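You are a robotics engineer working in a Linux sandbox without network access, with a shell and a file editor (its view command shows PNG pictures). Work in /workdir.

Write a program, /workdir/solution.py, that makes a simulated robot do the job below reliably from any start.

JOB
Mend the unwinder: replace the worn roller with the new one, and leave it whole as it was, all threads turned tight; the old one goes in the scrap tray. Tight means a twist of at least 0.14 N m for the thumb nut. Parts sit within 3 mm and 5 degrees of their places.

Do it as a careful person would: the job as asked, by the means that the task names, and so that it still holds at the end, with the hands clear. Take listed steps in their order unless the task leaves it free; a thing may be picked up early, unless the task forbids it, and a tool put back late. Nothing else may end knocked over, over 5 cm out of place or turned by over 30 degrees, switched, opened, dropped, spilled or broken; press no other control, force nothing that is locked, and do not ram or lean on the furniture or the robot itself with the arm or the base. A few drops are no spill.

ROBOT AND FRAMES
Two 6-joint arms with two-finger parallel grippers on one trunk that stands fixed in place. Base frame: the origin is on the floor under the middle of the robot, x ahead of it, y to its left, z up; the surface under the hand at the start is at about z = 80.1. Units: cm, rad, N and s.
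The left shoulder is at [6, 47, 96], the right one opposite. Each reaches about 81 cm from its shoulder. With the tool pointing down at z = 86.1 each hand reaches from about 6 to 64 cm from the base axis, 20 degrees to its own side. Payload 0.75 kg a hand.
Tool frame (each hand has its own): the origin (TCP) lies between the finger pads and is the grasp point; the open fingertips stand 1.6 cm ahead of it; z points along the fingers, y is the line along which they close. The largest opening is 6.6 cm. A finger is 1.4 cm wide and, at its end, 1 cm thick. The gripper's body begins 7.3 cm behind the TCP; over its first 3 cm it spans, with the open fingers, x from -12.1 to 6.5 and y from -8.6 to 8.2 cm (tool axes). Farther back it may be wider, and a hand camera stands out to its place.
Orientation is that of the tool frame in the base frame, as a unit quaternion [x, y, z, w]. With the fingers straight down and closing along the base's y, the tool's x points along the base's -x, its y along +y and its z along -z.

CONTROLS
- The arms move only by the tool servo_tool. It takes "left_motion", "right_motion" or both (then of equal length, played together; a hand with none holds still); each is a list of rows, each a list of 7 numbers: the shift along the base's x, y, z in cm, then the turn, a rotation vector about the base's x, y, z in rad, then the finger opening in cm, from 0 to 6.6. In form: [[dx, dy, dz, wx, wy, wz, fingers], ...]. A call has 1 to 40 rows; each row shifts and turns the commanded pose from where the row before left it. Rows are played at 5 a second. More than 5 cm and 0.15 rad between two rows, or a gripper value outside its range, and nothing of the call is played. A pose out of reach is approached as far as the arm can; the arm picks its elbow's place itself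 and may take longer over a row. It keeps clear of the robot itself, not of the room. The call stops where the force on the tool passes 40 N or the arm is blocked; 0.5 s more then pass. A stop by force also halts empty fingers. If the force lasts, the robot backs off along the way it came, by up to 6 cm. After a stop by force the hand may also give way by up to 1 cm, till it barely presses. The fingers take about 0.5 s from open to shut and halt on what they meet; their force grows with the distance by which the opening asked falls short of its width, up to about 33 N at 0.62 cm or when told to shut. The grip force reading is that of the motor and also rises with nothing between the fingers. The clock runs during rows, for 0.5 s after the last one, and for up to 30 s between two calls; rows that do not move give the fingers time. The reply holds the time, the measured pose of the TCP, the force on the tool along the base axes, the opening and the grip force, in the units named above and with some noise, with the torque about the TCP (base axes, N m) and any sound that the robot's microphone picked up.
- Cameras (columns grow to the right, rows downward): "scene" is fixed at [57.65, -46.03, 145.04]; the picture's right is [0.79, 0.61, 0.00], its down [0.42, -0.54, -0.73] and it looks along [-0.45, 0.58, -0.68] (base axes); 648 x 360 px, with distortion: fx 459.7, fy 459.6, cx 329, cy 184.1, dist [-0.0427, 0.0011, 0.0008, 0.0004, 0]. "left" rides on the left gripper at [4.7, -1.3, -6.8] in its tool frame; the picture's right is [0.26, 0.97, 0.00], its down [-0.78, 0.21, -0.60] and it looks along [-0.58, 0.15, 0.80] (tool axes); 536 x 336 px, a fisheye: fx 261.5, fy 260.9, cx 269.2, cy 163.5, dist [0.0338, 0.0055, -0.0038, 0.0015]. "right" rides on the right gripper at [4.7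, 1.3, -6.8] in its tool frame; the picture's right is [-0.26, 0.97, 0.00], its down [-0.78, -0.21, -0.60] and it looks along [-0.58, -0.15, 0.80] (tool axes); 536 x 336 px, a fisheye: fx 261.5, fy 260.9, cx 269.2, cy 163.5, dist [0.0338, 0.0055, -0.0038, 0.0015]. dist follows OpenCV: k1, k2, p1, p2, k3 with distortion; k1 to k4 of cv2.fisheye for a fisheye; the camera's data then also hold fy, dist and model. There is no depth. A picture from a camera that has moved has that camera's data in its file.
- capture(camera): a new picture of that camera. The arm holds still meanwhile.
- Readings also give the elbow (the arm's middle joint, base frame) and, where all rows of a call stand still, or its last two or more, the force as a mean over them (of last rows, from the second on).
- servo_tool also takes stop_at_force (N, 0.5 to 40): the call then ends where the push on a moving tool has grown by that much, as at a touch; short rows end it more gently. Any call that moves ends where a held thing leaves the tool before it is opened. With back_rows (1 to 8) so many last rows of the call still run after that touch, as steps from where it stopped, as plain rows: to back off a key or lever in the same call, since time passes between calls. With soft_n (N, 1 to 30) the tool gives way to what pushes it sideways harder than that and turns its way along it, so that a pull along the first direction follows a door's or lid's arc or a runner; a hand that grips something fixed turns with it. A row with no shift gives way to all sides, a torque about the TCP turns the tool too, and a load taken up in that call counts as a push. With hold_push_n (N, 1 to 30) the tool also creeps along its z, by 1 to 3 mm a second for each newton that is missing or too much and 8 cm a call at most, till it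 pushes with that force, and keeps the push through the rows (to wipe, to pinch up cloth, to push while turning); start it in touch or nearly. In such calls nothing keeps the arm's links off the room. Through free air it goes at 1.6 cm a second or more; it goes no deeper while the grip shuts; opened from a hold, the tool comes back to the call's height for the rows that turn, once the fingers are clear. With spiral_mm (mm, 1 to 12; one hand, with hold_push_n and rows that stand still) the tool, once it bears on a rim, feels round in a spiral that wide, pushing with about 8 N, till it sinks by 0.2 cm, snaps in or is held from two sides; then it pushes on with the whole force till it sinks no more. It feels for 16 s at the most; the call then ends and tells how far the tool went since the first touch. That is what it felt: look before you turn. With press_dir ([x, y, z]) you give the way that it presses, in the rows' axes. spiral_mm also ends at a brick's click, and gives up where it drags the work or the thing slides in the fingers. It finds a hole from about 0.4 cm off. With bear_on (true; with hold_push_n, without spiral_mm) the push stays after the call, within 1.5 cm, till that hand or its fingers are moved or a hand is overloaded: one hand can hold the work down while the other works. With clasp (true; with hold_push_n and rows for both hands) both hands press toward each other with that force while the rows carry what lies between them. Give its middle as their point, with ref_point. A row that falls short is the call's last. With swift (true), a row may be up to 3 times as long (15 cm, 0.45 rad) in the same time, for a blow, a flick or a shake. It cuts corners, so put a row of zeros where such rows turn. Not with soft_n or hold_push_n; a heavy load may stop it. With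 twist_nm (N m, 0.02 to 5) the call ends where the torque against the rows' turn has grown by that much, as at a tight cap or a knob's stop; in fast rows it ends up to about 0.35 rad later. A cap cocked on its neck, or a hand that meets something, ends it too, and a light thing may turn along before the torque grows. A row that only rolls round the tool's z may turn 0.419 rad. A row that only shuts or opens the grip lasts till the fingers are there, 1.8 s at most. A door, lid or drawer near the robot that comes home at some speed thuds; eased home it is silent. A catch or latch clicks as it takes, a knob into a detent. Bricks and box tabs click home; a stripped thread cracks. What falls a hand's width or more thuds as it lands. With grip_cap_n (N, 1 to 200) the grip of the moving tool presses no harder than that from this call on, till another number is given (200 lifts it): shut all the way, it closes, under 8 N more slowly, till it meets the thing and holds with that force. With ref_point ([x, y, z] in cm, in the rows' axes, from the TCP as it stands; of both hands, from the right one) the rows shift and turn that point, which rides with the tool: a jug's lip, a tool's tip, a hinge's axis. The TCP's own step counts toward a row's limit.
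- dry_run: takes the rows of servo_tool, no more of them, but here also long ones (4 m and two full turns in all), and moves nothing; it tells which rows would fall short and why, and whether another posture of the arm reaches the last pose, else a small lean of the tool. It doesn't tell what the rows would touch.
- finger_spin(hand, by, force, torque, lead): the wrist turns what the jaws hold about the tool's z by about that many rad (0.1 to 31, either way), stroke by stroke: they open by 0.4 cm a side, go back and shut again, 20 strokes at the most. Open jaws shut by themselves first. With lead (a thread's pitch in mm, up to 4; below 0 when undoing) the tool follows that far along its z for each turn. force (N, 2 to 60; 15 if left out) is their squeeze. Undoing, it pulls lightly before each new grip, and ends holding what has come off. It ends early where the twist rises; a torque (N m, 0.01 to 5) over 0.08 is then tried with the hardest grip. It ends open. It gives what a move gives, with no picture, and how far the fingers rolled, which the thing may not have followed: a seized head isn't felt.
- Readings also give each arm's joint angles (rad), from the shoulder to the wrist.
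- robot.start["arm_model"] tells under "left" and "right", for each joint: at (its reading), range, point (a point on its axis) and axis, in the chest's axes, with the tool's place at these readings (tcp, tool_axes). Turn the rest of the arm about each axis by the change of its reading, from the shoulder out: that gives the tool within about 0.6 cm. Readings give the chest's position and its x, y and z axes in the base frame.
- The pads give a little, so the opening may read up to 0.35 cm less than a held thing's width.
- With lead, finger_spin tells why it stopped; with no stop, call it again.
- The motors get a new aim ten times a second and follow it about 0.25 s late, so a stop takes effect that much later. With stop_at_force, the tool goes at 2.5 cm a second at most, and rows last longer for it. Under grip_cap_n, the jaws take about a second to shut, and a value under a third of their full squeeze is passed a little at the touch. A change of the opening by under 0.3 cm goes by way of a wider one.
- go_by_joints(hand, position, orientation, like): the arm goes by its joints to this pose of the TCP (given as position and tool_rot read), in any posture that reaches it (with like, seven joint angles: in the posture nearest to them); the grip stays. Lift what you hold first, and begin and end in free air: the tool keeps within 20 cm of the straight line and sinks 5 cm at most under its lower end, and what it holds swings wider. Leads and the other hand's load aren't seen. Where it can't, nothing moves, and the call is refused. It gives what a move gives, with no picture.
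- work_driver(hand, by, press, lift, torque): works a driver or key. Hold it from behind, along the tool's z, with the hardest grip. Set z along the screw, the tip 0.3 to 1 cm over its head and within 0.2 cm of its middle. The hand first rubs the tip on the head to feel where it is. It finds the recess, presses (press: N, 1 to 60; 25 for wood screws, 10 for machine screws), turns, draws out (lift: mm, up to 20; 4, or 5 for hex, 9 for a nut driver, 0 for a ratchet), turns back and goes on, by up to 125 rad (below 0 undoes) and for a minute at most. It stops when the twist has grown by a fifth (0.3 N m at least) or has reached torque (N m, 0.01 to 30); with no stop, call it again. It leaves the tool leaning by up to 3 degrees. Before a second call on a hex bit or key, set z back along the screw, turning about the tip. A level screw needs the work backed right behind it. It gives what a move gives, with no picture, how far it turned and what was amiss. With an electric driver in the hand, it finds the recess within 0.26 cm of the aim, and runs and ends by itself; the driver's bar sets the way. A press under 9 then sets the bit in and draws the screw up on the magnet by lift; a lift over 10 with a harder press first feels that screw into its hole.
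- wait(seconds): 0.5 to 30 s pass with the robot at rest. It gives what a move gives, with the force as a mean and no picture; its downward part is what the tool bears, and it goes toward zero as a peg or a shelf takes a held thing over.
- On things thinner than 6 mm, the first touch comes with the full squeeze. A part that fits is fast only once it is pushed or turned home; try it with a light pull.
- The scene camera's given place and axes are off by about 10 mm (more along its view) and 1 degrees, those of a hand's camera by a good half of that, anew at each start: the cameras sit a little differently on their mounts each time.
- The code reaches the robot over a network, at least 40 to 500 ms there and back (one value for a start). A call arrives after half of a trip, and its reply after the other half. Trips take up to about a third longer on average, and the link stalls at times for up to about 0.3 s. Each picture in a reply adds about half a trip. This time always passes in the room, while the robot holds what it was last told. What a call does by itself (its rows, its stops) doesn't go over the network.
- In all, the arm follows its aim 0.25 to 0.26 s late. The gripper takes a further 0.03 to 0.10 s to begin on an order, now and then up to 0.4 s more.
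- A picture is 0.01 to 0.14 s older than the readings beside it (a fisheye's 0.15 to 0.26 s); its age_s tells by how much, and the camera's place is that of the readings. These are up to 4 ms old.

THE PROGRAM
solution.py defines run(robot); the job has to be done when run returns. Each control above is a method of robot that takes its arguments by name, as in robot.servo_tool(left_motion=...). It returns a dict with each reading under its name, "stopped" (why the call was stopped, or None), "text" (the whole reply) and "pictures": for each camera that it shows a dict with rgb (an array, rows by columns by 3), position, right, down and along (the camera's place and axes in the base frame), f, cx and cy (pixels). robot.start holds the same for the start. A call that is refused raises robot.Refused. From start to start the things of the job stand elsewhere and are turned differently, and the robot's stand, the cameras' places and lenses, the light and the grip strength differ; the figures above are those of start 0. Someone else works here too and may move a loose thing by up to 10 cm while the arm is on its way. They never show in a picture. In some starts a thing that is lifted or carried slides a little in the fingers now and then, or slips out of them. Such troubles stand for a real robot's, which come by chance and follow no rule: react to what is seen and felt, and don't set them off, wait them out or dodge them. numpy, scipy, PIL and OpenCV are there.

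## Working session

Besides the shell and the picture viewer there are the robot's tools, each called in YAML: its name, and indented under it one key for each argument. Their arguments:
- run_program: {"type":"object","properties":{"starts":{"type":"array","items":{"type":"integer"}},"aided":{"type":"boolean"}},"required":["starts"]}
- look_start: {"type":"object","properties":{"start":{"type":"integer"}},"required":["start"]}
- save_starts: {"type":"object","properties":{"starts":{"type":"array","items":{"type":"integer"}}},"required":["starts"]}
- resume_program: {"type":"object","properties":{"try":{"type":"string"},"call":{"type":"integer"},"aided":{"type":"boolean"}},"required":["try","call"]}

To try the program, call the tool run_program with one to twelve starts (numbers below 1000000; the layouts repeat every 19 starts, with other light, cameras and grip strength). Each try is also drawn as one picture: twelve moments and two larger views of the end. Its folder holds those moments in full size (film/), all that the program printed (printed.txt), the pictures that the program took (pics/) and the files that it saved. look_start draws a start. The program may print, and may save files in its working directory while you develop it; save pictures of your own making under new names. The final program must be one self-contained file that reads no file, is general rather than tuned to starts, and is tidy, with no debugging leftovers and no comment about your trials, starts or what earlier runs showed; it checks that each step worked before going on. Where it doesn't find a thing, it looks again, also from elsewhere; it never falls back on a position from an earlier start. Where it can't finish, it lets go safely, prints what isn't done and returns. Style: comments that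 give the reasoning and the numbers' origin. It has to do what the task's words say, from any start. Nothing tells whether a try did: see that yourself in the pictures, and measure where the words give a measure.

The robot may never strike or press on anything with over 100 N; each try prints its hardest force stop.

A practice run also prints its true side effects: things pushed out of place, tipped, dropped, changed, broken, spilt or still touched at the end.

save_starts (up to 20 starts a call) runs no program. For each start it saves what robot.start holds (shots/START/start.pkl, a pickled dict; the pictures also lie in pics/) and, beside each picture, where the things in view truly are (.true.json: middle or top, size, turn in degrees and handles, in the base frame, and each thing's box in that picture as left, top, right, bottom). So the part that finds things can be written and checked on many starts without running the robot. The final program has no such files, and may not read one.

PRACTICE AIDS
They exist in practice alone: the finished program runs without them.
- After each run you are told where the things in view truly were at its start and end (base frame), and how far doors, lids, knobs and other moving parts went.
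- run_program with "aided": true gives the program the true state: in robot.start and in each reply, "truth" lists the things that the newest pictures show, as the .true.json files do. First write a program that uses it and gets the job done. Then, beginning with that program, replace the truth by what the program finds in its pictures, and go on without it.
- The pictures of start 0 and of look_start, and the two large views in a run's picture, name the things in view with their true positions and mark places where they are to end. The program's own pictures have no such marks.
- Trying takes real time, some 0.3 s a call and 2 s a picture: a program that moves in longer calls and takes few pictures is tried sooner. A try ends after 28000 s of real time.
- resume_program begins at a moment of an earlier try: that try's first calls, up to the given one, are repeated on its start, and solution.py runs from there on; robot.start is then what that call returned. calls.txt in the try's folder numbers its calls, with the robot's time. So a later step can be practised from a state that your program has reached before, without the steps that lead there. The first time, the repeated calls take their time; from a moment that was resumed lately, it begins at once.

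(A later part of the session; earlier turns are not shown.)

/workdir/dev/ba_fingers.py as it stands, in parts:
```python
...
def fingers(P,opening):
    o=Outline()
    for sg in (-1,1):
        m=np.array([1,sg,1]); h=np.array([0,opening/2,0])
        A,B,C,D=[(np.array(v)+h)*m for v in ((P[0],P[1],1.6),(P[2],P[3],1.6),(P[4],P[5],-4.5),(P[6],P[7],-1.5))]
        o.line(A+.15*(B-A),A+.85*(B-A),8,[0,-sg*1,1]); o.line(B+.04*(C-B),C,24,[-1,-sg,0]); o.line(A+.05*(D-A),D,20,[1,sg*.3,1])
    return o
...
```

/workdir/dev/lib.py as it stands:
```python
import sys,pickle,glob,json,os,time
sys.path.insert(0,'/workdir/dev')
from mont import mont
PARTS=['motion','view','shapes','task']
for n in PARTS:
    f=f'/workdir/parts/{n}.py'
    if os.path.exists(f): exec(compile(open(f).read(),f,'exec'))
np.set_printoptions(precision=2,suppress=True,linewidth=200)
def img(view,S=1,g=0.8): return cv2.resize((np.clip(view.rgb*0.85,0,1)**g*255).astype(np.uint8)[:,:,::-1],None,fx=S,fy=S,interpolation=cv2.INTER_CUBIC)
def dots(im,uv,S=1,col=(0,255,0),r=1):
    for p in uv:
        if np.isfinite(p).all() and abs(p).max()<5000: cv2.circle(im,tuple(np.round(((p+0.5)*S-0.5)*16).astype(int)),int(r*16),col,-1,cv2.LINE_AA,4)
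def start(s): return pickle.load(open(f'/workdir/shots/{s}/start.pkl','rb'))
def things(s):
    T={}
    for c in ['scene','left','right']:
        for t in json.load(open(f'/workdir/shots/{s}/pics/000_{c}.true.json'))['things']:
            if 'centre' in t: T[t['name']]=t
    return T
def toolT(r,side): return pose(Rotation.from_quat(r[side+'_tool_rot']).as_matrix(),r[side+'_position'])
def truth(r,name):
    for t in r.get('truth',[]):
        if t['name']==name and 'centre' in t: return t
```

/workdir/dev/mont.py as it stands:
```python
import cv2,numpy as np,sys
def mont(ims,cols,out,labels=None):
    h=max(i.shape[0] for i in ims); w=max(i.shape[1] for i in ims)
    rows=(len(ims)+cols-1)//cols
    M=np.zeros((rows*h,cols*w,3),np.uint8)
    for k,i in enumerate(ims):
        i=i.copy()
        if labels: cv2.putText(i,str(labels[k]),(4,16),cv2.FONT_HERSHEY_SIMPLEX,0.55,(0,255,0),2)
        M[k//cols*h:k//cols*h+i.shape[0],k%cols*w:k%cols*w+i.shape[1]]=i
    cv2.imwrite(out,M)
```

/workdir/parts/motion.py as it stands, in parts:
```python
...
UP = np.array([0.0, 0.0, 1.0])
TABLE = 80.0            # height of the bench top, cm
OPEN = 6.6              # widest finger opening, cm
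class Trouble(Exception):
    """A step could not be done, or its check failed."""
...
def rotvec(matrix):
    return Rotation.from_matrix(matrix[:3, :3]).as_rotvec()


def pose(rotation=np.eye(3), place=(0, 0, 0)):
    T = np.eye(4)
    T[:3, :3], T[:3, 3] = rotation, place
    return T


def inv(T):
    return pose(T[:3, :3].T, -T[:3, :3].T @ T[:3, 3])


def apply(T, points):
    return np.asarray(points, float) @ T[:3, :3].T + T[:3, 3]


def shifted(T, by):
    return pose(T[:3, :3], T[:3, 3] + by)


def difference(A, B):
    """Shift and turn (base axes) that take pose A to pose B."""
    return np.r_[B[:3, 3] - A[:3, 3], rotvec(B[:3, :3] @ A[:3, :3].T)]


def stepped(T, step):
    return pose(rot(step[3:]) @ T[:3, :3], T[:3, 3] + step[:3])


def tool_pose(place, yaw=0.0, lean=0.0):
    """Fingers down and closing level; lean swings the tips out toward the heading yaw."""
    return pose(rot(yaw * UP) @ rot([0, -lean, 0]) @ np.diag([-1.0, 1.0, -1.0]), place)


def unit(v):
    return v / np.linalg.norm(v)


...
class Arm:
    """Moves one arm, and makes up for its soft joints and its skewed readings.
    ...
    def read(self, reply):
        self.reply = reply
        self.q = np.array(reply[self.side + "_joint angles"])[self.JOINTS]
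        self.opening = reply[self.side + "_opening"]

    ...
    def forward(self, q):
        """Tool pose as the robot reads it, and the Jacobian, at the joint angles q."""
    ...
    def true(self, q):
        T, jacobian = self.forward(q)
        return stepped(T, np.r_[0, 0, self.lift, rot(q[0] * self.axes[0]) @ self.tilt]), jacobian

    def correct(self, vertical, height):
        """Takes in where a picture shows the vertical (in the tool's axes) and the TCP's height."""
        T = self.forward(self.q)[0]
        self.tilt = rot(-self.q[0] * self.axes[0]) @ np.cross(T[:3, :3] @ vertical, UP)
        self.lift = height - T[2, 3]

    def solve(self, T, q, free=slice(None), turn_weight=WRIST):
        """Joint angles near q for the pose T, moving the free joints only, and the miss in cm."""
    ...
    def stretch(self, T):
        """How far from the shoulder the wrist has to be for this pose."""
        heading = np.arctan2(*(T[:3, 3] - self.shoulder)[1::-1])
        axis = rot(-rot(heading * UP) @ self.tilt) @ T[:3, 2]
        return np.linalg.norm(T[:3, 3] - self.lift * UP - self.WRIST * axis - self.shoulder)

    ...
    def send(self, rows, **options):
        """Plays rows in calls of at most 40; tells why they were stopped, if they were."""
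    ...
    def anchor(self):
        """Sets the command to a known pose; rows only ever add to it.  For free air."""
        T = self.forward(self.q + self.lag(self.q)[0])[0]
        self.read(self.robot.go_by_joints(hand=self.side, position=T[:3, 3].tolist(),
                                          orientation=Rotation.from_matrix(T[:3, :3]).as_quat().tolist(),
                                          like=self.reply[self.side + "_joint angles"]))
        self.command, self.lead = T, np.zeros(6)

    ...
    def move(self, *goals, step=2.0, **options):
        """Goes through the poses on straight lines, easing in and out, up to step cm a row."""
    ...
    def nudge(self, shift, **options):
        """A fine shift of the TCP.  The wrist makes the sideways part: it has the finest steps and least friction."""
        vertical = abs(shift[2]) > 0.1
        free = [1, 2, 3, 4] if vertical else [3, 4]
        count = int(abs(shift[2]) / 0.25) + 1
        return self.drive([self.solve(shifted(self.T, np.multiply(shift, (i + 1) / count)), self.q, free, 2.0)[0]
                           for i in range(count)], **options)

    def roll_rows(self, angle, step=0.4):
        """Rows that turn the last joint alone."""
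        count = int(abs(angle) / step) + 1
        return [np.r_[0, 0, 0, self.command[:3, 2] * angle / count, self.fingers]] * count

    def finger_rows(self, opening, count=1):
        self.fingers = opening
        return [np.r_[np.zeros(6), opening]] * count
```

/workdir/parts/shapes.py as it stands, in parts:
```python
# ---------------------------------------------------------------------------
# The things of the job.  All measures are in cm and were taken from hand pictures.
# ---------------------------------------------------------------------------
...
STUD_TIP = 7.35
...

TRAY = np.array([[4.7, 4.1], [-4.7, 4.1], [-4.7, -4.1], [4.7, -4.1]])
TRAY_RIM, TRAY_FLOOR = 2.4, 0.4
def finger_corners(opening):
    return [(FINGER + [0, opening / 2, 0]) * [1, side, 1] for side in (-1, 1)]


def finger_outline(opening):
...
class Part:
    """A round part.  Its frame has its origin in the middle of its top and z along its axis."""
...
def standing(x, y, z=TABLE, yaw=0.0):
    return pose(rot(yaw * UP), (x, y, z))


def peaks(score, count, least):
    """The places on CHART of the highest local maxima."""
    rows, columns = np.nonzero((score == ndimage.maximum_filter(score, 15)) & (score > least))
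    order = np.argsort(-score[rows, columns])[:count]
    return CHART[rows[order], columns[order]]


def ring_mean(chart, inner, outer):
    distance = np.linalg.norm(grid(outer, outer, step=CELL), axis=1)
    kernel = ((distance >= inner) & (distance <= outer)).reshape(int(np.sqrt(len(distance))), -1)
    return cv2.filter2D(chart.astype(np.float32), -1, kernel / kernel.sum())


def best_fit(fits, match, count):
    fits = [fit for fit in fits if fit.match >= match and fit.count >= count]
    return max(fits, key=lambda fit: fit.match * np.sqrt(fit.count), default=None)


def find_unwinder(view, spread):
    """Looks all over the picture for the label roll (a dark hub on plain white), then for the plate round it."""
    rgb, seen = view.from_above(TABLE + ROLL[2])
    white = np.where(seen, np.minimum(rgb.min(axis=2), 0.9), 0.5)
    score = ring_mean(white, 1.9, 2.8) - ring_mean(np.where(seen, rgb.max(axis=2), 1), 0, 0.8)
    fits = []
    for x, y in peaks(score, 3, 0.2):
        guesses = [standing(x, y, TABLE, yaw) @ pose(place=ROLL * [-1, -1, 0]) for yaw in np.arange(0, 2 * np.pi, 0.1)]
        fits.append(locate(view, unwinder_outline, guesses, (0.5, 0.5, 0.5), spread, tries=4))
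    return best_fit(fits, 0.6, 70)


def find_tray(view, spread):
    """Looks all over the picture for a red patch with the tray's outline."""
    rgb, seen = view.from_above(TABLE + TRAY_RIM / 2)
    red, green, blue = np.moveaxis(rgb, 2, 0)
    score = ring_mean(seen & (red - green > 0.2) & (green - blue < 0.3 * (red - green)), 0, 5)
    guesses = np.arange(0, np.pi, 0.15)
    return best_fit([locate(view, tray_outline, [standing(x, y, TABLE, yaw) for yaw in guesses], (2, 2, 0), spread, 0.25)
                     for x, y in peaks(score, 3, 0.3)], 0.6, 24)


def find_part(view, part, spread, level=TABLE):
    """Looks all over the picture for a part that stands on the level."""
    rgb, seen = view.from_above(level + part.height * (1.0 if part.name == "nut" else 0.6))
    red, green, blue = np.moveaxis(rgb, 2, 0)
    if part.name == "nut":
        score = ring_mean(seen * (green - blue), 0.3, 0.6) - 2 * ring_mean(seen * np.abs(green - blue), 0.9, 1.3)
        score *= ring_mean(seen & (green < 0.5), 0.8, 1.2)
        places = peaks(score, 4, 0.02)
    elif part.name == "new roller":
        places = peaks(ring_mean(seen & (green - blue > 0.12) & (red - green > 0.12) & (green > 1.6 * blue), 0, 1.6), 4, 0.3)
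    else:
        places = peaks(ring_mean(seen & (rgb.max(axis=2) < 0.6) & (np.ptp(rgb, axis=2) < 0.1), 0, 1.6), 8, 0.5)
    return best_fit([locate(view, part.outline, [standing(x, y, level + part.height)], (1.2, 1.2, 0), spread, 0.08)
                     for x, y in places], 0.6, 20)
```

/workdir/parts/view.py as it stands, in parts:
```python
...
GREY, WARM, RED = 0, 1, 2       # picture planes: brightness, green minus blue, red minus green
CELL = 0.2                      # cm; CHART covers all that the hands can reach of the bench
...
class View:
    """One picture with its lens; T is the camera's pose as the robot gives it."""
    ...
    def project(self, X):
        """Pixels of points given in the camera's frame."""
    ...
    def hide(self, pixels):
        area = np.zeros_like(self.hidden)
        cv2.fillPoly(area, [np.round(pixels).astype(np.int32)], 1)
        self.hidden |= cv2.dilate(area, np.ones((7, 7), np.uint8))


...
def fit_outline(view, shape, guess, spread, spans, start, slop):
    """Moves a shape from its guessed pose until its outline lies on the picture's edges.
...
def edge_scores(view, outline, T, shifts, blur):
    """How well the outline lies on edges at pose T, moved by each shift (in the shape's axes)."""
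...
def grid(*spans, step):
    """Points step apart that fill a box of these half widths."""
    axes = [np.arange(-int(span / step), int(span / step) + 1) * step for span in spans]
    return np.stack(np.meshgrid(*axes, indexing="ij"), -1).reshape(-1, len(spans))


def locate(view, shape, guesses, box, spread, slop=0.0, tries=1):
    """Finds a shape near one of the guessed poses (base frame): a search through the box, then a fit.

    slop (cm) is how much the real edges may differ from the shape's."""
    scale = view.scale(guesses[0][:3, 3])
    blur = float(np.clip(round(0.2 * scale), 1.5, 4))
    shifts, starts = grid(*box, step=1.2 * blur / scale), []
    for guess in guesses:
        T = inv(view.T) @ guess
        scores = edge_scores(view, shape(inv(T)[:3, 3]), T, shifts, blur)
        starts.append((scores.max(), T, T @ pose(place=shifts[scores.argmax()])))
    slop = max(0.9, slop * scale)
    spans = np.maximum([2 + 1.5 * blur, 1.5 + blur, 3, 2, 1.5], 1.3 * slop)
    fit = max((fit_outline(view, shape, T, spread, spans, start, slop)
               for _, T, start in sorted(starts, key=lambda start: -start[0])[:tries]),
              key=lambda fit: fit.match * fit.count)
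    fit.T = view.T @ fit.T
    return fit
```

View /workdir/view/a.png

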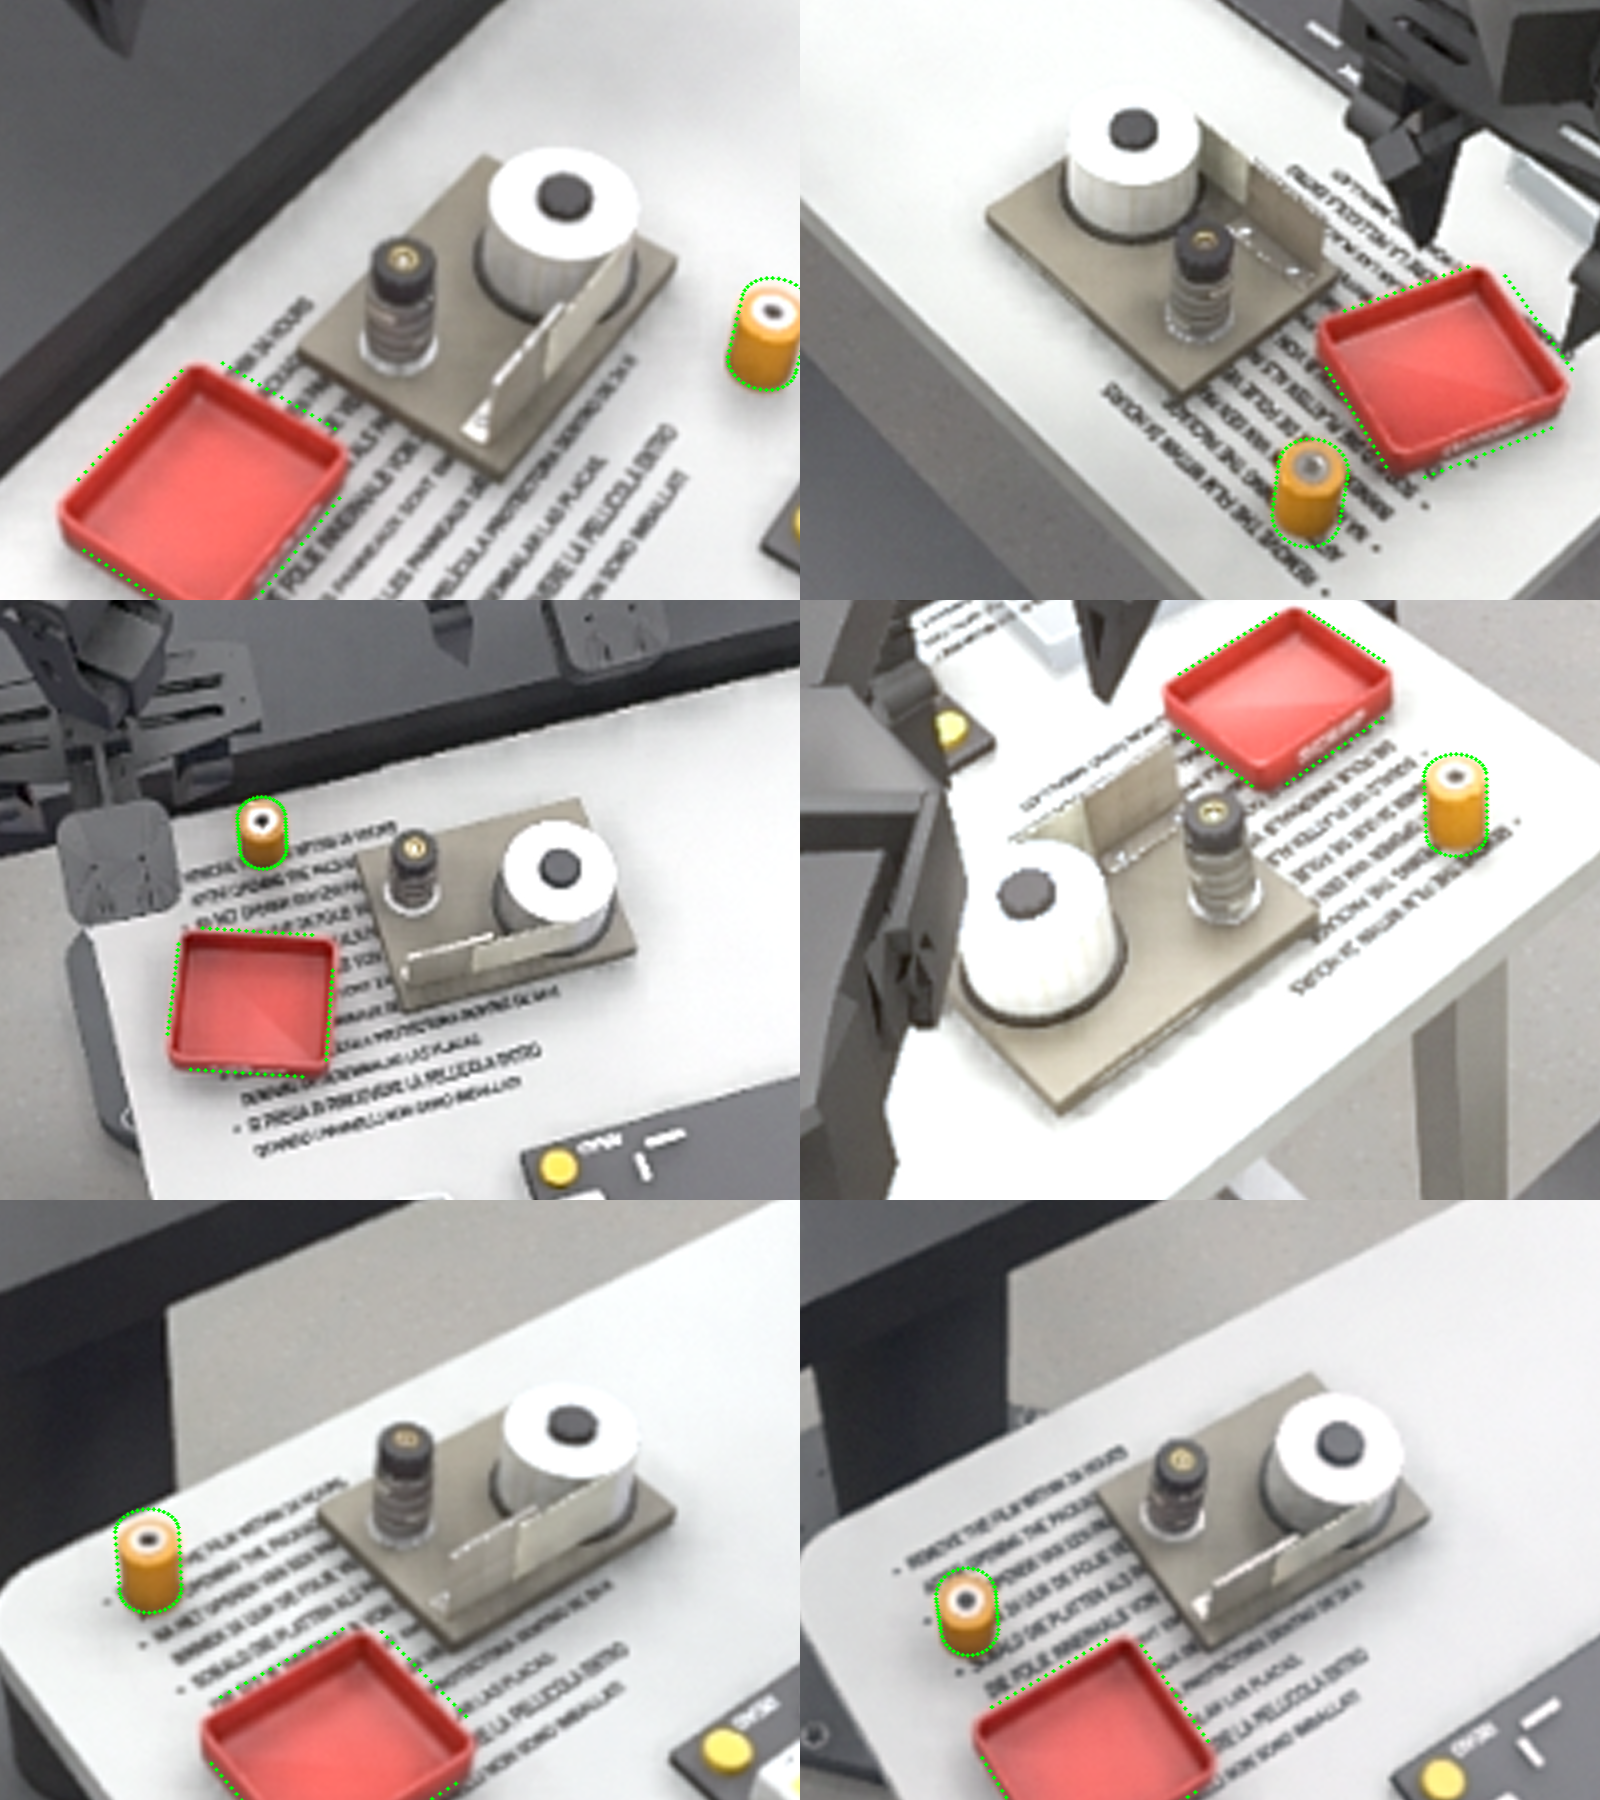

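```bash
cd /workdir && python3 - <<'E'
s=open('parts/view.py').read()
s=s.replace("slop = max(0.9, slop * scale)","slop = 0.9 + slop * scale")
open('parts/view.py','w').write(s)
s=open('parts/shapes.py').read()
s=s.replace("TRAY = np.array([[4.7, 4.1], [-4.7, 4.1], [-4.7, -4.1], [4.7, -4.1]])","TRAY = np.array([[4.6, 4.0], [-4.6, 4.0], [-4.6, -4.0], [4.6, -4.0]])")
s=s.replace('''def ring_mean(chart, inner, outer):
    distance = np.linalg.norm(grid(outer, outer, step=CELL), axis=1)
    kernel = ((distance >= inner) & (distance <= outer)).reshape(int(np.sqrt(len(distance))), -1)
    return cv2.filter2D(chart.astype(np.float32), -1, kernel / kernel.sum())
''','''def ring(inner, outer):
    distance = np.linalg.norm(grid(outer, outer, step=CELL), axis=1)
    return ((distance >= inner) & (distance <= outer)).reshape(int(np.sqrt(len(distance))), -1).astype(np.uint8)


def ring_mean(chart, inner, outer):
    return cv2.filter2D(chart.astype(np.float32), -1, ring(inner, outer) / ring(inner, outer).sum())
''')
s=s.replace('''    white = np.where(seen, np.minimum(rgb.min(axis=2), 0.9), 0.5)
    score = ring_mean(white, 1.9, 2.8) - ring_mean(np.where(seen, rgb.max(axis=2), 1), 0, 0.8)
''','''    white = np.minimum(rgb.min(axis=2), 0.9)
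    score = (cv2.erode(np.where(seen, white, 0.9), ring(2.2, 2.6)) + ring_mean(np.where(seen, white, 0.5), 1.9, 2.8)
             - 2 * ring_mean(np.where(seen, rgb.max(axis=2), 1), 0, 0.9)) / 2
''')
s=s.replace("spread, 0.25)","spread, 0.2)").replace("spread, 0.08)","spread, 0.12)").replace("peaks(score, 3, 0.2)","peaks(score, 4, 0.15)")
open('parts/shapes.py','w').write(s)
E
cat > parts/task.py <<'E'


# ---------------------------------------------------------------------------
# A hand: an arm with its camera, and what it holds
# ---------------------------------------------------------------------------

TIPS = 1.6              # cm from the TCP to the fingertips
AJAR = 4.6              # opening round a part: 0.8 cm to spare a side
CLEAR = TABLE + 9.0     # a load that is carried this high clears the stud by 1.6 cm

# How far off a guess may be: shifts (cm) and turns (rad), see fit_outline.
ROUGH = [2, 2, 1.5, 0.08, 0.08, 0.1]        # before a hand's tilt is known
KNOWN = [0.5, 0.5, 0.15, 0.006, 0.006, 0.03]
ON_BENCH = [2, 2, 0.3, 0.02, 0.02, 0.2]


class Slipped(Trouble):
    """The part is no longer in the fingers."""


class Hand(Arm):
    def __init__(self, robot, side):
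        super().__init__(robot, side)
        self.mount = inv(View(robot.start["pictures"][side]).T) @ self.T      # the tool in the camera's frame
        self.given_mount, self.mounts = self.mount, []
        self.unwinder = None            # its pose in this hand's own reckoning
        self.held, self.grasp = None, None      # the part in the fingers, and its pose in the tool's frame
        self.fit_mount(View(robot.start["pictures"][side]))

    def fit_mount(self, view):
        """The camera sits up to 1 cm off its given place; the open fingers in its picture tell where."""
        outline = finger_outline(self.opening)
        shifts = grid(*[0.3 if self.mounts else 1.5] * 3, step=0.15)
        start = self.mount @ pose(place=shifts[edge_scores(view, outline, self.mount, shifts, 3.0).argmax()])
        fit = fit_outline(view, lambda eye: finger_outline(self.opening), self.given_mount,
                          [0.5, 0.5, 0.5, 0.007, 0.007, 0.007], (8, 5, 3, 2, 1.5), start, 0.9)
        if fit.match > 0.6:
            self.mounts.append(difference(self.given_mount, fit.T))
            self.mount = stepped(self.given_mount, np.median(self.mounts, axis=0))

    def look(self):
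        """A new picture, placed by this hand's reckoning, with the fingers masked."""
        view = View(self.robot.capture(camera=self.side)["pictures"][self.side])
        if not self.held and self.opening > 4 and len(self.mounts) < 7:
            self.fit_mount(view)
        view.T = self.T @ inv(self.mount)
        share = np.linspace(0, 1, 12)[:, None]
        for near, far, inner, outer in finger_corners(self.opening):
            # Both long edges, drawn on beyond the picture's border.
            outside = view.project(apply(self.mount, near + 1.9 * share * (outer - near)))
            inside = view.project(apply(self.mount, far + 1.3 * share * (inner - far)))
            beyond = outside[-1] + 30 * (outside[-1] - outside[-3])
            view.hide(np.r_[outside, [beyond, [beyond[0], 900], [inside[-1, 0], 900]], inside[::-1]])
        if self.held:
            self.fit_load(view)
            hull = view.project(apply(self.mount @ self.grasp, self.held.hull()))
            view.hide(cv2.convexHull(hull.astype(np.float32))[:, 0])
        return view

    def fit_load(self, view):
        """Finds how the part sits in the fingers.  It can slide along them and pivot between them."""
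        self.check_load()
        fit = locate(view, self.held.outline, [self.T @ self.grasp], (0.5, 0.1, 0.5), [0.3, 0.05, 0.3, 0.015, 0.05, 0.01], 0.03)
        if fit.match > 0.5:
            self.grasp = inv(self.T) @ fit.T

    def check_load(self):
        if self.opening < 2 * self.held.radius - 0.7:
            part, self.held = self.held, None
            raise Slipped("the %s slipped out of the fingers" % part.name)

    def heading(self, place):
        return np.arctan2(place[1] - self.shoulder[1], place[0] - self.shoulder[0])

    def over(self, place, lean=0.0, yaw=None):
        """The tool pose with the TCP at place, facing away from the shoulder."""
        return tool_pose(place, self.heading(place) if yaw is None else yaw, lean)

    def least_lean(self, *places, stretch=58.0):
        """The smallest lean with which the hand reaches all places without its arm getting straight."""
        for lean in np.arange(0, 0.9, 0.025):
            if all(self.stretch(self.over(place, lean)) <= stretch for place in places):
                return lean
        return np.inf

    def round_part(self, top, bite, lean, yaw=None):
        """The tool pose whose pads lie on an upright part from its top down by bite."""
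        T = self.over(top - bite / 2 * UP, lean, yaw)
        return T @ pose(place=(0, 0, bite / 2 - TIPS))

    def carrying(self, top):
        """The tool pose that holds the load upright with its top at this place."""
        axis = self.grasp[:3, 2]
        T = self.over(top, np.arctan2(axis[0], -axis[2]))
        return shifted(T, top - apply(T, self.grasp[:3, 3]))

    def go(self, *goals, **options):
        stopped = self.move(*goals, **options)
        if self.held:
            self.check_load()
        if stopped:
            raise Trouble("the %s hand was stopped: %s" % (self.side, stopped))

    def settle(self, goal, level=0.06, height=0.15):
        """Brings the TCP this near to the goal, as far as the readings tell."""
        miss = difference(self.T, goal)
        if np.linalg.norm(miss[:2]) > 0.4 or abs(miss[2]) > 1 or np.linalg.norm(miss[3:]) > 0.025:
            self.go(goal, step=1.0)
        for _ in range(8):
            miss = goal[:3, 3] - self.T[:3, 3]
            if np.linalg.norm(miss[:2]) < level and abs(miss[2]) < height:
                break
            self.nudge(miss * [1, 1, abs(miss[2]) >= height])

    def set_fingers(self, opening):
        self.send(self.finger_rows(opening))

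    def grip(self, part, T):
        """Shuts the fingers on the part at pose T; the opening tells whether they have it."""
        self.set_fingers(0.0)
        if not -0.45 < self.opening - 2 * part.radius < 0.15:
            found = self.opening
            self.set_fingers(AJAR)
            raise Trouble("the fingers shut to %.1f cm, which isn't the %s" % (found, part.name))
        # The part's turn about its own axis is of no account, and the fingers centre it.
        axis = unit(self.T[:3, :3].T @ T[:3, 2] * [1, 0, 1])
        self.held = part
        self.grasp = pose(np.column_stack([np.cross([0, 1, 0], axis), [0, 1, 0], axis]),
                          apply(inv(self.T), T[:3, 3]) * [1, 0, 1])

    def release(self):
        self.held = None
        self.set_fingers(AJAR)

    def rise(self, z):
        """Straight up until the TCP is at z, or as far as the arm reaches."""
        goal = shifted(self.T, max(z - self.T[2, 3], 0) * UP)
        while self.stretch(goal) > self.REACH and goal[2, 3] > self.T[2, 3]:
            goal = shifted(goal, -0.2 * UP)
        self.go(goal, step=1.0)

    def park(self):
        """To the side, where it is out of the other hand's way and the scene camera's."""
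        self.fingers = OPEN
        self.go(self.over([23, 0.7 * self.shoulder[1], 102]), step=3.0)
        self.anchor()
E
cat > dev/devhead.py <<'E'


# ======================= dev harness =======================
import pickle, time, functools, traceback
np.set_printoptions(precision=2,suppress=True,linewidth=200)
LOG=[]; DRIVES=[]; OUT=open('out.txt','w'); STATE={'truth':[],'n':0,'t':0}
def say(*a): print(*a,file=OUT,flush=True)
def truth(name):
    for t in STATE['truth']:
        if t['name']==name and 'centre' in t: return t
class Spy:
    def __init__(s,r): s.r=r; s.start=r.start; s.Refused=r.Refused; STATE['truth']=r.start.get('truth',[])
    def __getattr__(s,k):
        def f(**kw):
            r=getattr(s.r,k)(**kw); STATE['n']+=1; STATE['last']=r; STATE['t']=r.get('t',STATE['t'])
            if 'truth' in r: STATE['truth']=r['truth']
            if r.get('stopped'): say('   !! call',STATE['n'],'stopped:',r['stopped'][:150])
            for l in r.get('text','').split('\n'):
                if 'sound' in l.lower() or 'heard' in l.lower(): say('   !! call',STATE['n'],l[:150])
            return r
        return f
_look=Hand.look
def look(self):
    g=None if self.grasp is None else self.grasp.copy()
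    v=_look(self)
    LOG.append(dict(n=STATE['n'],pic=STATE['last']['pictures'][self.side],side=self.side,T=self.T,q=self.q,opening=self.opening,mount=self.mount,held=self.held and self.held.name,grasp0=g,grasp=self.grasp,unw=self.unwinder,truth=STATE['truth'],hidden=v.hidden))
    return v
Hand.look=look
_drive=Arm.drive
def drive(self,path,*a,**k):
    q0=self.q; r=_drive(self,path,*a,**k); DRIVES.append((self.side,q0,np.array(path),self.q,getattr(self,'held',None) is not None,r)); return r
Arm.drive=drive
def dump(): pickle.dump(LOG,open('log.pkl','wb')); pickle.dump(DRIVES,open('drives.pkl','wb'))
E
cat > dev/exp.py <<'E'
def sight(hand,view=None):
    view=view or hand.look(); fit=None
    if hand.unwinder is not None:
        fit=best_fit([locate(view,unwinder_outline,[hand.unwinder],(.6,.6,0),KNOWN)],.6,30)
    if fit is None: fit=find_unwinder(view,ROUGH)
    rel=inv(hand.T)@fit.T
    hand.correct(rel[:3,2],TABLE+inv(rel)[2,3]); U=hand.T@rel
    hand.unwinder=standing(*U[:2,3],TABLE,rotvec(U)[2])
    say(' sight',STATE['n'],len(LOG)-1,round(fit.match,2),fit.count,hand.unwinder[:2,3],'tilt',np.degrees(hand.tilt[:2]),'lift',round(hand.lift,2),'tcp',hand.T[:3,3]-hand.unwinder[:3,3])
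    return view
def nut_height(hand,view,nut):
    f=locate(view,nut.outline,[shifted(hand.unwinder,7.8*UP)],(0,0,.7),[.02,.02,1,.01,.01,.01],.03)
    say('  nut',round(f.match,2),f.count,f.T[:3,3]-hand.unwinder[:3,3]); return f.T[2,3]-TABLE
def rd(h,tag): 
    r=h.reply; s=h.side; lag=np.degrees(h.solve(h.true(h.q)[0],h.q)[0][5]*0+ (difference(h.forward(h.q)[0],h.command)[3:]@h.command[:3,2]))
    say('  ',tag,STATE['n'],'op',h.opening,'F',r[s+'_contact_force'],'tz',r[s+'_torque'][2],'lag',round(lag,2),'tcp',h.T[:3,3]-h.unwinder[:3,3],'nut',truth('thumb nut') and (truth('thumb nut')['centre'],truth('thumb nut')['yaw']))
def run(robot):
    try: body(Spy(robot))
    except Exception: say(traceback.format_exc())
    dump()
def body(robot):
    H=[Hand(robot,s) for s in ('left','right')]
    for h in H: h.park()
    nut=Part('nut',1.37,1.4,1.1,1,GREY); worn=Part('worn roller',1.5,4,2,1,GREY); new=Part('new roller',1.5,4,2,-1,WARM)
    v=View(robot.capture(camera='scene')['pictures']['scene']); U=find_unwinder(v,[2,2,1,.02,.02,.1]).T
    S=U[:3,3]*[1,1,0]; h=min(H,key=lambda h:h.stretch(h.over(S+88*UP)))
    P=S+97*UP; P=P-4*unit((P-h.shoulder)*[1,1,0]); h.go(h.over(P,h.least_lean(P))); sight(h)
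    at=lambda z: h.unwinder[:3,3]+z*UP
    P=at(12.5); h.fingers=AJAR; h.go(h.over(P,h.least_lean(P))); v=sight(h); nut_height(h,v,nut)
    G=lambda: h.over(at(6.55+TIPS))
    h.settle(shifted(G(),1.5*UP)); v=sight(h); nut_height(h,v,nut)
    h.settle(G()); v=sight(h); nut_height(h,v,nut); h.settle(G())
    h.send(h.roll_rows(1.7)+h.finger_rows(AJAR,2))
    h.set_fingers(0); rd(h,'shut')
    for i in range(8): h.send(h.roll_rows(-.02)); rd(h,'undo')
    h.send(h.roll_rows(-3.24)+h.finger_rows(0,2)); rd(h,'s')
    for i in range(13):
        h.send(h.finger_rows(3.8)+h.roll_rows(1.7)+h.finger_rows(3.8,2))
        if i%3==0: v=sight(h); nut_height(h,v,nut); h.settle(G(),.1,.2)
        h.send(h.roll_rows(1.7)+h.finger_rows(3.8,2)+h.finger_rows(0)+h.roll_rows(-3.4)+h.finger_rows(0,2)); rd(h,'s')
    h.send(h.finger_rows(AJAR)+h.roll_rows(1.7)+h.finger_rows(AJAR,2))
    v=sight(h); z=nut_height(h,v,nut)
    def transfer_off(part,z,dest,lean):
        h.settle(h.round_part(at(z),part.bite,lean)); sight(h); h.settle(h.round_part(at(z),part.bite,lean))
        h.grip(part,standing(*at(z))); rd(h,'grip'); v=sight(h); say('  grasp',h.grasp[:3,3],h.grasp[:3,2])
        h.rise(CLEAR+part.height+TIPS-part.bite); v=sight(h); say('  grasp',h.grasp[:3,3],h.grasp[:3,2])
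        h.go(h.carrying(np.r_[dest[:2],CLEAR+part.height])); h.look()
        h.go(h.carrying(np.r_[dest[:2],dest[2]+part.height+1.5]),step=1); h.look()
        T=h.carrying(np.r_[dest[:2],dest[2]+part.height-.6]); h.go(T,step=.4); say('  short',h.T[2,3]-T[2,3]); h.drive([h.q])
        h.release(); h.look(); h.rise(92); h.look()
    spot=at(0)+[-6.5,3,0]; transfer_off(nut,8.1,spot,0)
    h.go(h.over(at(12.5))); sight(h)
    t=truth('scrap tray')['centre']; transfer_off(worn,6.0,np.array([t[0],t[1],80.4]),0)
    def fetch(part,xy):
        P=np.r_[xy,TABLE+part.height]; h.go(h.over(np.r_[xy,93]))
        f=find_part(h.look(),part,ON_BENCH); say('  found',f.match,f.count,f.T[:3,3],truth('thumb nut' if part is nut else part.name))
        h.go(h.round_part(f.T[:3,3]+3.5*UP,part.bite,0),step=1)
        for k in range(2):
            f=locate(h.look(),part.outline,[standing(*f.T[:3,3])],(.6,.6,0),ON_BENCH,.08); say('  near',f.match,f.count,f.T[:3,3],np.degrees(f.T[:2,2]))
            h.settle(h.round_part(f.T[:3,3],part.bite,0),.1)
        h.grip(part,standing(*f.T[:3,3])); rd(h,'grip'); h.look(); say('  grasp',h.grasp[:3,3],h.grasp[:3,2])
        h.rise(CLEAR+part.height+TIPS-part.bite)
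        h.go(h.carrying(at(9+part.height))); sight(h); say('  grasp',h.grasp[:3,3],h.grasp[:3,2])
        for k in range(2):
            h.settle(h.carrying(at(STUD_TIP+.5+part.height))); sight(h); 
            say('  grasp',h.grasp[:3,3],h.grasp[:3,2],'foot',apply(h.T@h.grasp,-part.height*UP)-at(0))
    fetch(new,truth('new roller')['centre'][:2])
    say('READY roller',STATE['n'])
    for k in range(12):
        h.nudge(np.array([0,0,-.5])); rd(h,'down'); say('      foot',apply(h.T@h.grasp,-4*UP)-at(0),truth('new roller'))
    h.drive([h.q]); sight(h); h.release(); sight(h); h.rise(92.5); sight(h)
    fetch(nut,spot[:2])
    say('READY nut',STATE['n'])
    for k in range(3):
        h.nudge(np.array([0,0,-.5])); rd(h,'down'); say('      foot',apply(h.T@h.grasp,-1.4*UP)-at(0))
    h.drive([h.q]); sight(h); h.release(); v=sight(h); nut_height(h,v,nut)
    h.settle(G()); v=sight(h); h.settle(G())
    for i in range(9):
        h.send(h.roll_rows(-1.7)+h.finger_rows(3.8,2)+h.finger_rows(0)+h.roll_rows(3.4)+h.finger_rows(0,2)); rd(h,'s')
        h.send(h.finger_rows(3.8)+h.roll_rows(-1.7)+h.finger_rows(3.8,2))
        if i%3==2: v=sight(h); nut_height(h,v,nut); h.settle(G(),.1,.2)
    say('END',STATE['n'])
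E
cat > dev/build.sh <<'E'
#!/bin/bash
cd /workdir; cat parts/motion.py parts/view.py parts/shapes.py parts/task.py "$@" > solution.py; python3 -m py_compile solution.py
E
chmod +x dev/build.sh; dev/build.sh dev/devhead.py dev/exp.py; sed -i "s/^new=Part.*/new=Part('new roller',1.5,4,2,-1,WARM)/" /tmp/t.py; cat > /tmp/t.py <<'E'
exec(open('/workdir/dev/lib.py').read())
new=Part('new roller',1.5,4,2,-1,WARM)
for s in range(19):
    d=start(s); T=things(s); v=View(d['pictures']['scene']); t=time.time()
    f=find_unwinder(v,[2,2,1,.02,.02,.1]); t1=time.time(); g=find_tray(v,[2,2,.3,.02,.02,.2]); t2=time.time(); h=find_part(v,new,[2,2,.3,.02,.02,.2])
    print(s,[x and round(x.match,2) for x in (f,g,h)],end='; ')
E
python3 /tmp/t.py
```

```text
0 [0.84, 0.98, 0.7]; 1 [0.88, 0.75, 1.0]; 2 [0.91, 1.0, 0.76]; 3 [0.94, 1.0, 0.93]; 4 [0.93, 1.0, 1.0]; 5 [0.87, 0.75, 1.0]; 6 [0.91, 0.75, 1.0]; 7 [0.94, 1.0, 1.0]; 8 [0.94, 1.0, 0.83]; 9 [0.94, 1.0, 0.93]; 10 [0.94, 0.75, 0.74]; 11 [0.94, 0.75, 1.0]; 12 [0.84, 1.0, 1.0]; 13 [0.69, 1.0, 1.0]; 14 [0.82, 1.0, 0.8]; 15 [0.9, 0.75, 1.0]; 16 [0.77, 1.0, 0.72]; 17 [0.81, 0.88, 1.0]; 18 [0.94, 1.0, 0.87]; 
```

run_program:
  starts: [9,1]
  aided: true

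```text
start 9: the program ran to its end; ended at 287 s after 115 calls; force stops 0; side effects: roller worn is still touched; picture: runs/013_start9/film.png
truly, at the start (base frame, cm): new roller middle [25.1, -11.2, 82.0], turned -16.0 degrees; thumb nut middle [29.2, 1.7, 86.8], turned -90.0 degrees; worn roller middle [29.2, 1.7, 84.0], turned -90.0 degrees; scrap tray top [38.0, -9.0, 80.4], turned -90.0 degrees; unwinder middle [31.0, 6.5, 83.7], turned -90.0 degrees; scrap tray middle [38.0, -9.0, 81.2], turned -90.0 degrees; read button middle [48.2, 4.8, 81.4], slid to -0.0 (shut 0.0, open 0.4); reagent reservoir middle [52.0, -8.5, 81.5], turned -94.0 degrees; wash bottle middle [63.5, -12.4, 90.5], turned 110.0 degrees; well plate lid middle [52.0, 38.8, 81.7], turned -93.0 degrees; six-well plate middle [52.0, 38.8, 81.0], turned -93.0 degrees; shaker power switch middle [67.4, 6.8, 86.1], turned to 0.0 degrees (shut 0.0, open 60.0); lab beaker middle [69.5, 16.5, 84.7], turned -90.0 degrees; twelve-well plate middle [66.8, 29.0, 81.0], turned -89.0 degrees
truly, at the end (base frame, cm): new roller middle [25.1, -11.2, 82.0], turned -16.0 degrees; thumb nut middle [22.6, 4.4, 80.7], turned 100.0 degrees; worn roller middle [29.1, 1.7, 91.2], turned -90.0 degrees; scrap tray top [38.0, -9.0, 80.4], turned -90.0 degrees; unwinder middle [30.9, 6.5, 83.7], turned -90.0 degrees; scrap tray middle [38.0, -9.0, 81.2], turned -90.0 degrees; read button middle [48.2, 4.8, 81.4], slid to -0.0 (shut 0.0, open 0.4); reagent reservoir middle [52.0, -8.5, 81.5], turned -94.0 degrees; wash bottle middle [63.5, -12.4, 90.5], turned 110.0 degrees; shaker power switch middle [67.4, 6.8, 86.1], turned to 0.0 degrees (shut 0.0, open 60.0); shaker speed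 dial middle [67.4, -4.6, 86.1], turned to 0.0 degrees (shut 0.0, open 300.0); lab beaker middle [69.5, 16.5, 84.7], turned -90.0 degrees; well plate lid middle [52.0, 38.8, 81.7], turned -93.0 degrees
truly, parts that move: read button slides from 0 (shut) to 4 (open) mm: -0 at the start, -0 to -0 on the way, -0 at the end; shaker power switch turns from 0 (shut) to 60 (open) degrees: 0 at the start, 0 to 0 on the way, 0 at the end; shaker speed dial turns from 0 (shut) to 300 (open) degrees: 0 at the start, 0 to 0 on the way, 0 at the end

start 1: the program ran to its end; ended at 570 s after 258 calls; force stops 0; side effects: none; picture: runs/013_start1/film.png
truly, at the start (base frame, cm): new roller middle [34.3, -10.1, 82.0], turned -140.0 degrees; thumb nut middle [39.2, -3.3, 86.8], turned -90.0 degrees; worn roller middle [39.2, -3.3, 84.0], turned -90.0 degrees; scrap tray top [45.8, -13.1, 80.4], turned -173.0 degrees; unwinder middle [41.0, 1.5, 83.7], turned -90.0 degrees; scrap tray middle [45.8, -13.1, 81.2], turned -173.0 degrees; read button middle [58.2, -0.2, 81.4], slid to -0.0 (shut 0.0, open 0.4); reagent reservoir middle [62.0, -13.5, 81.5], turned -94.0 degrees; wash bottle middle [73.5, -17.4, 90.5], turned 110.0 degrees; well plate lid middle [62.0, 33.8, 81.7], turned -93.0 degrees; six-well plate middle [62.0, 33.8, 81.0], turned -93.0 degrees
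truly, at the end (base frame, cm): new roller middle [38.7, -3.8, 84.0], turned -143.0 degrees; thumb nut middle [35.6, -8.5, 81.4], turned 172.0 degrees; worn roller middle [45.8, -12.0, 82.4], turned -101.0 degrees; scrap tray top [45.9, -13.0, 80.4], turned -173.0 degrees; unwinder middle [40.7, 0.9, 83.7], turned -92.0 degrees; scrap tray middle [45.9, -13.0, 81.2], turned -173.0 degrees; read button middle [58.2, -0.2, 81.4], slid to -0.0 (shut 0.0, open 0.4); reagent reservoir middle [62.0, -13.5, 81.5], turned -94.0 degrees; wash bottle middle [73.5, -17.4, 90.5], turned 110.0 degrees; shaker power switch middle [77.4, 1.8, 86.1], turned to 0.0 degrees (shut 0.0, open 60.0); shaker speed dial middle [77.4, -9.6, 86.1], turned to 0.0 degrees (shut 0.0, open 300.0); lab beaker middle [79.5, 11.5, 84.7], turned -90.0 degrees; well plate lid middle [62.0, 33.8, 81.7], turned -93.0 degrees; six-well plate middle [62.0, 33.8, 81.0], turned -93.0 degrees
truly, parts that move: read button slides from 0 (shut) to 4 (open) mm: -0 at the start, -0 to -0 on the way, -0 at the end; shaker speed dial turns from 0 (shut) to 300 (open) degrees: 0 at the start, 0 to 0 on the way, 0 at the end; shaker power switch turns from 0 (shut) to 60 (open) degrees: 0 at the start, 0 to 0 on the way, 0 at the end; shaker platform turns from 0 (shut) to 360 (open) degrees: 0 at the start, 0 to 0 on the way, 0 at the end; shaker eccentric turns from 0 (shut) to 360 (open) degrees: -0 at the start, -0 to -0 on the way, -0 at the end
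```

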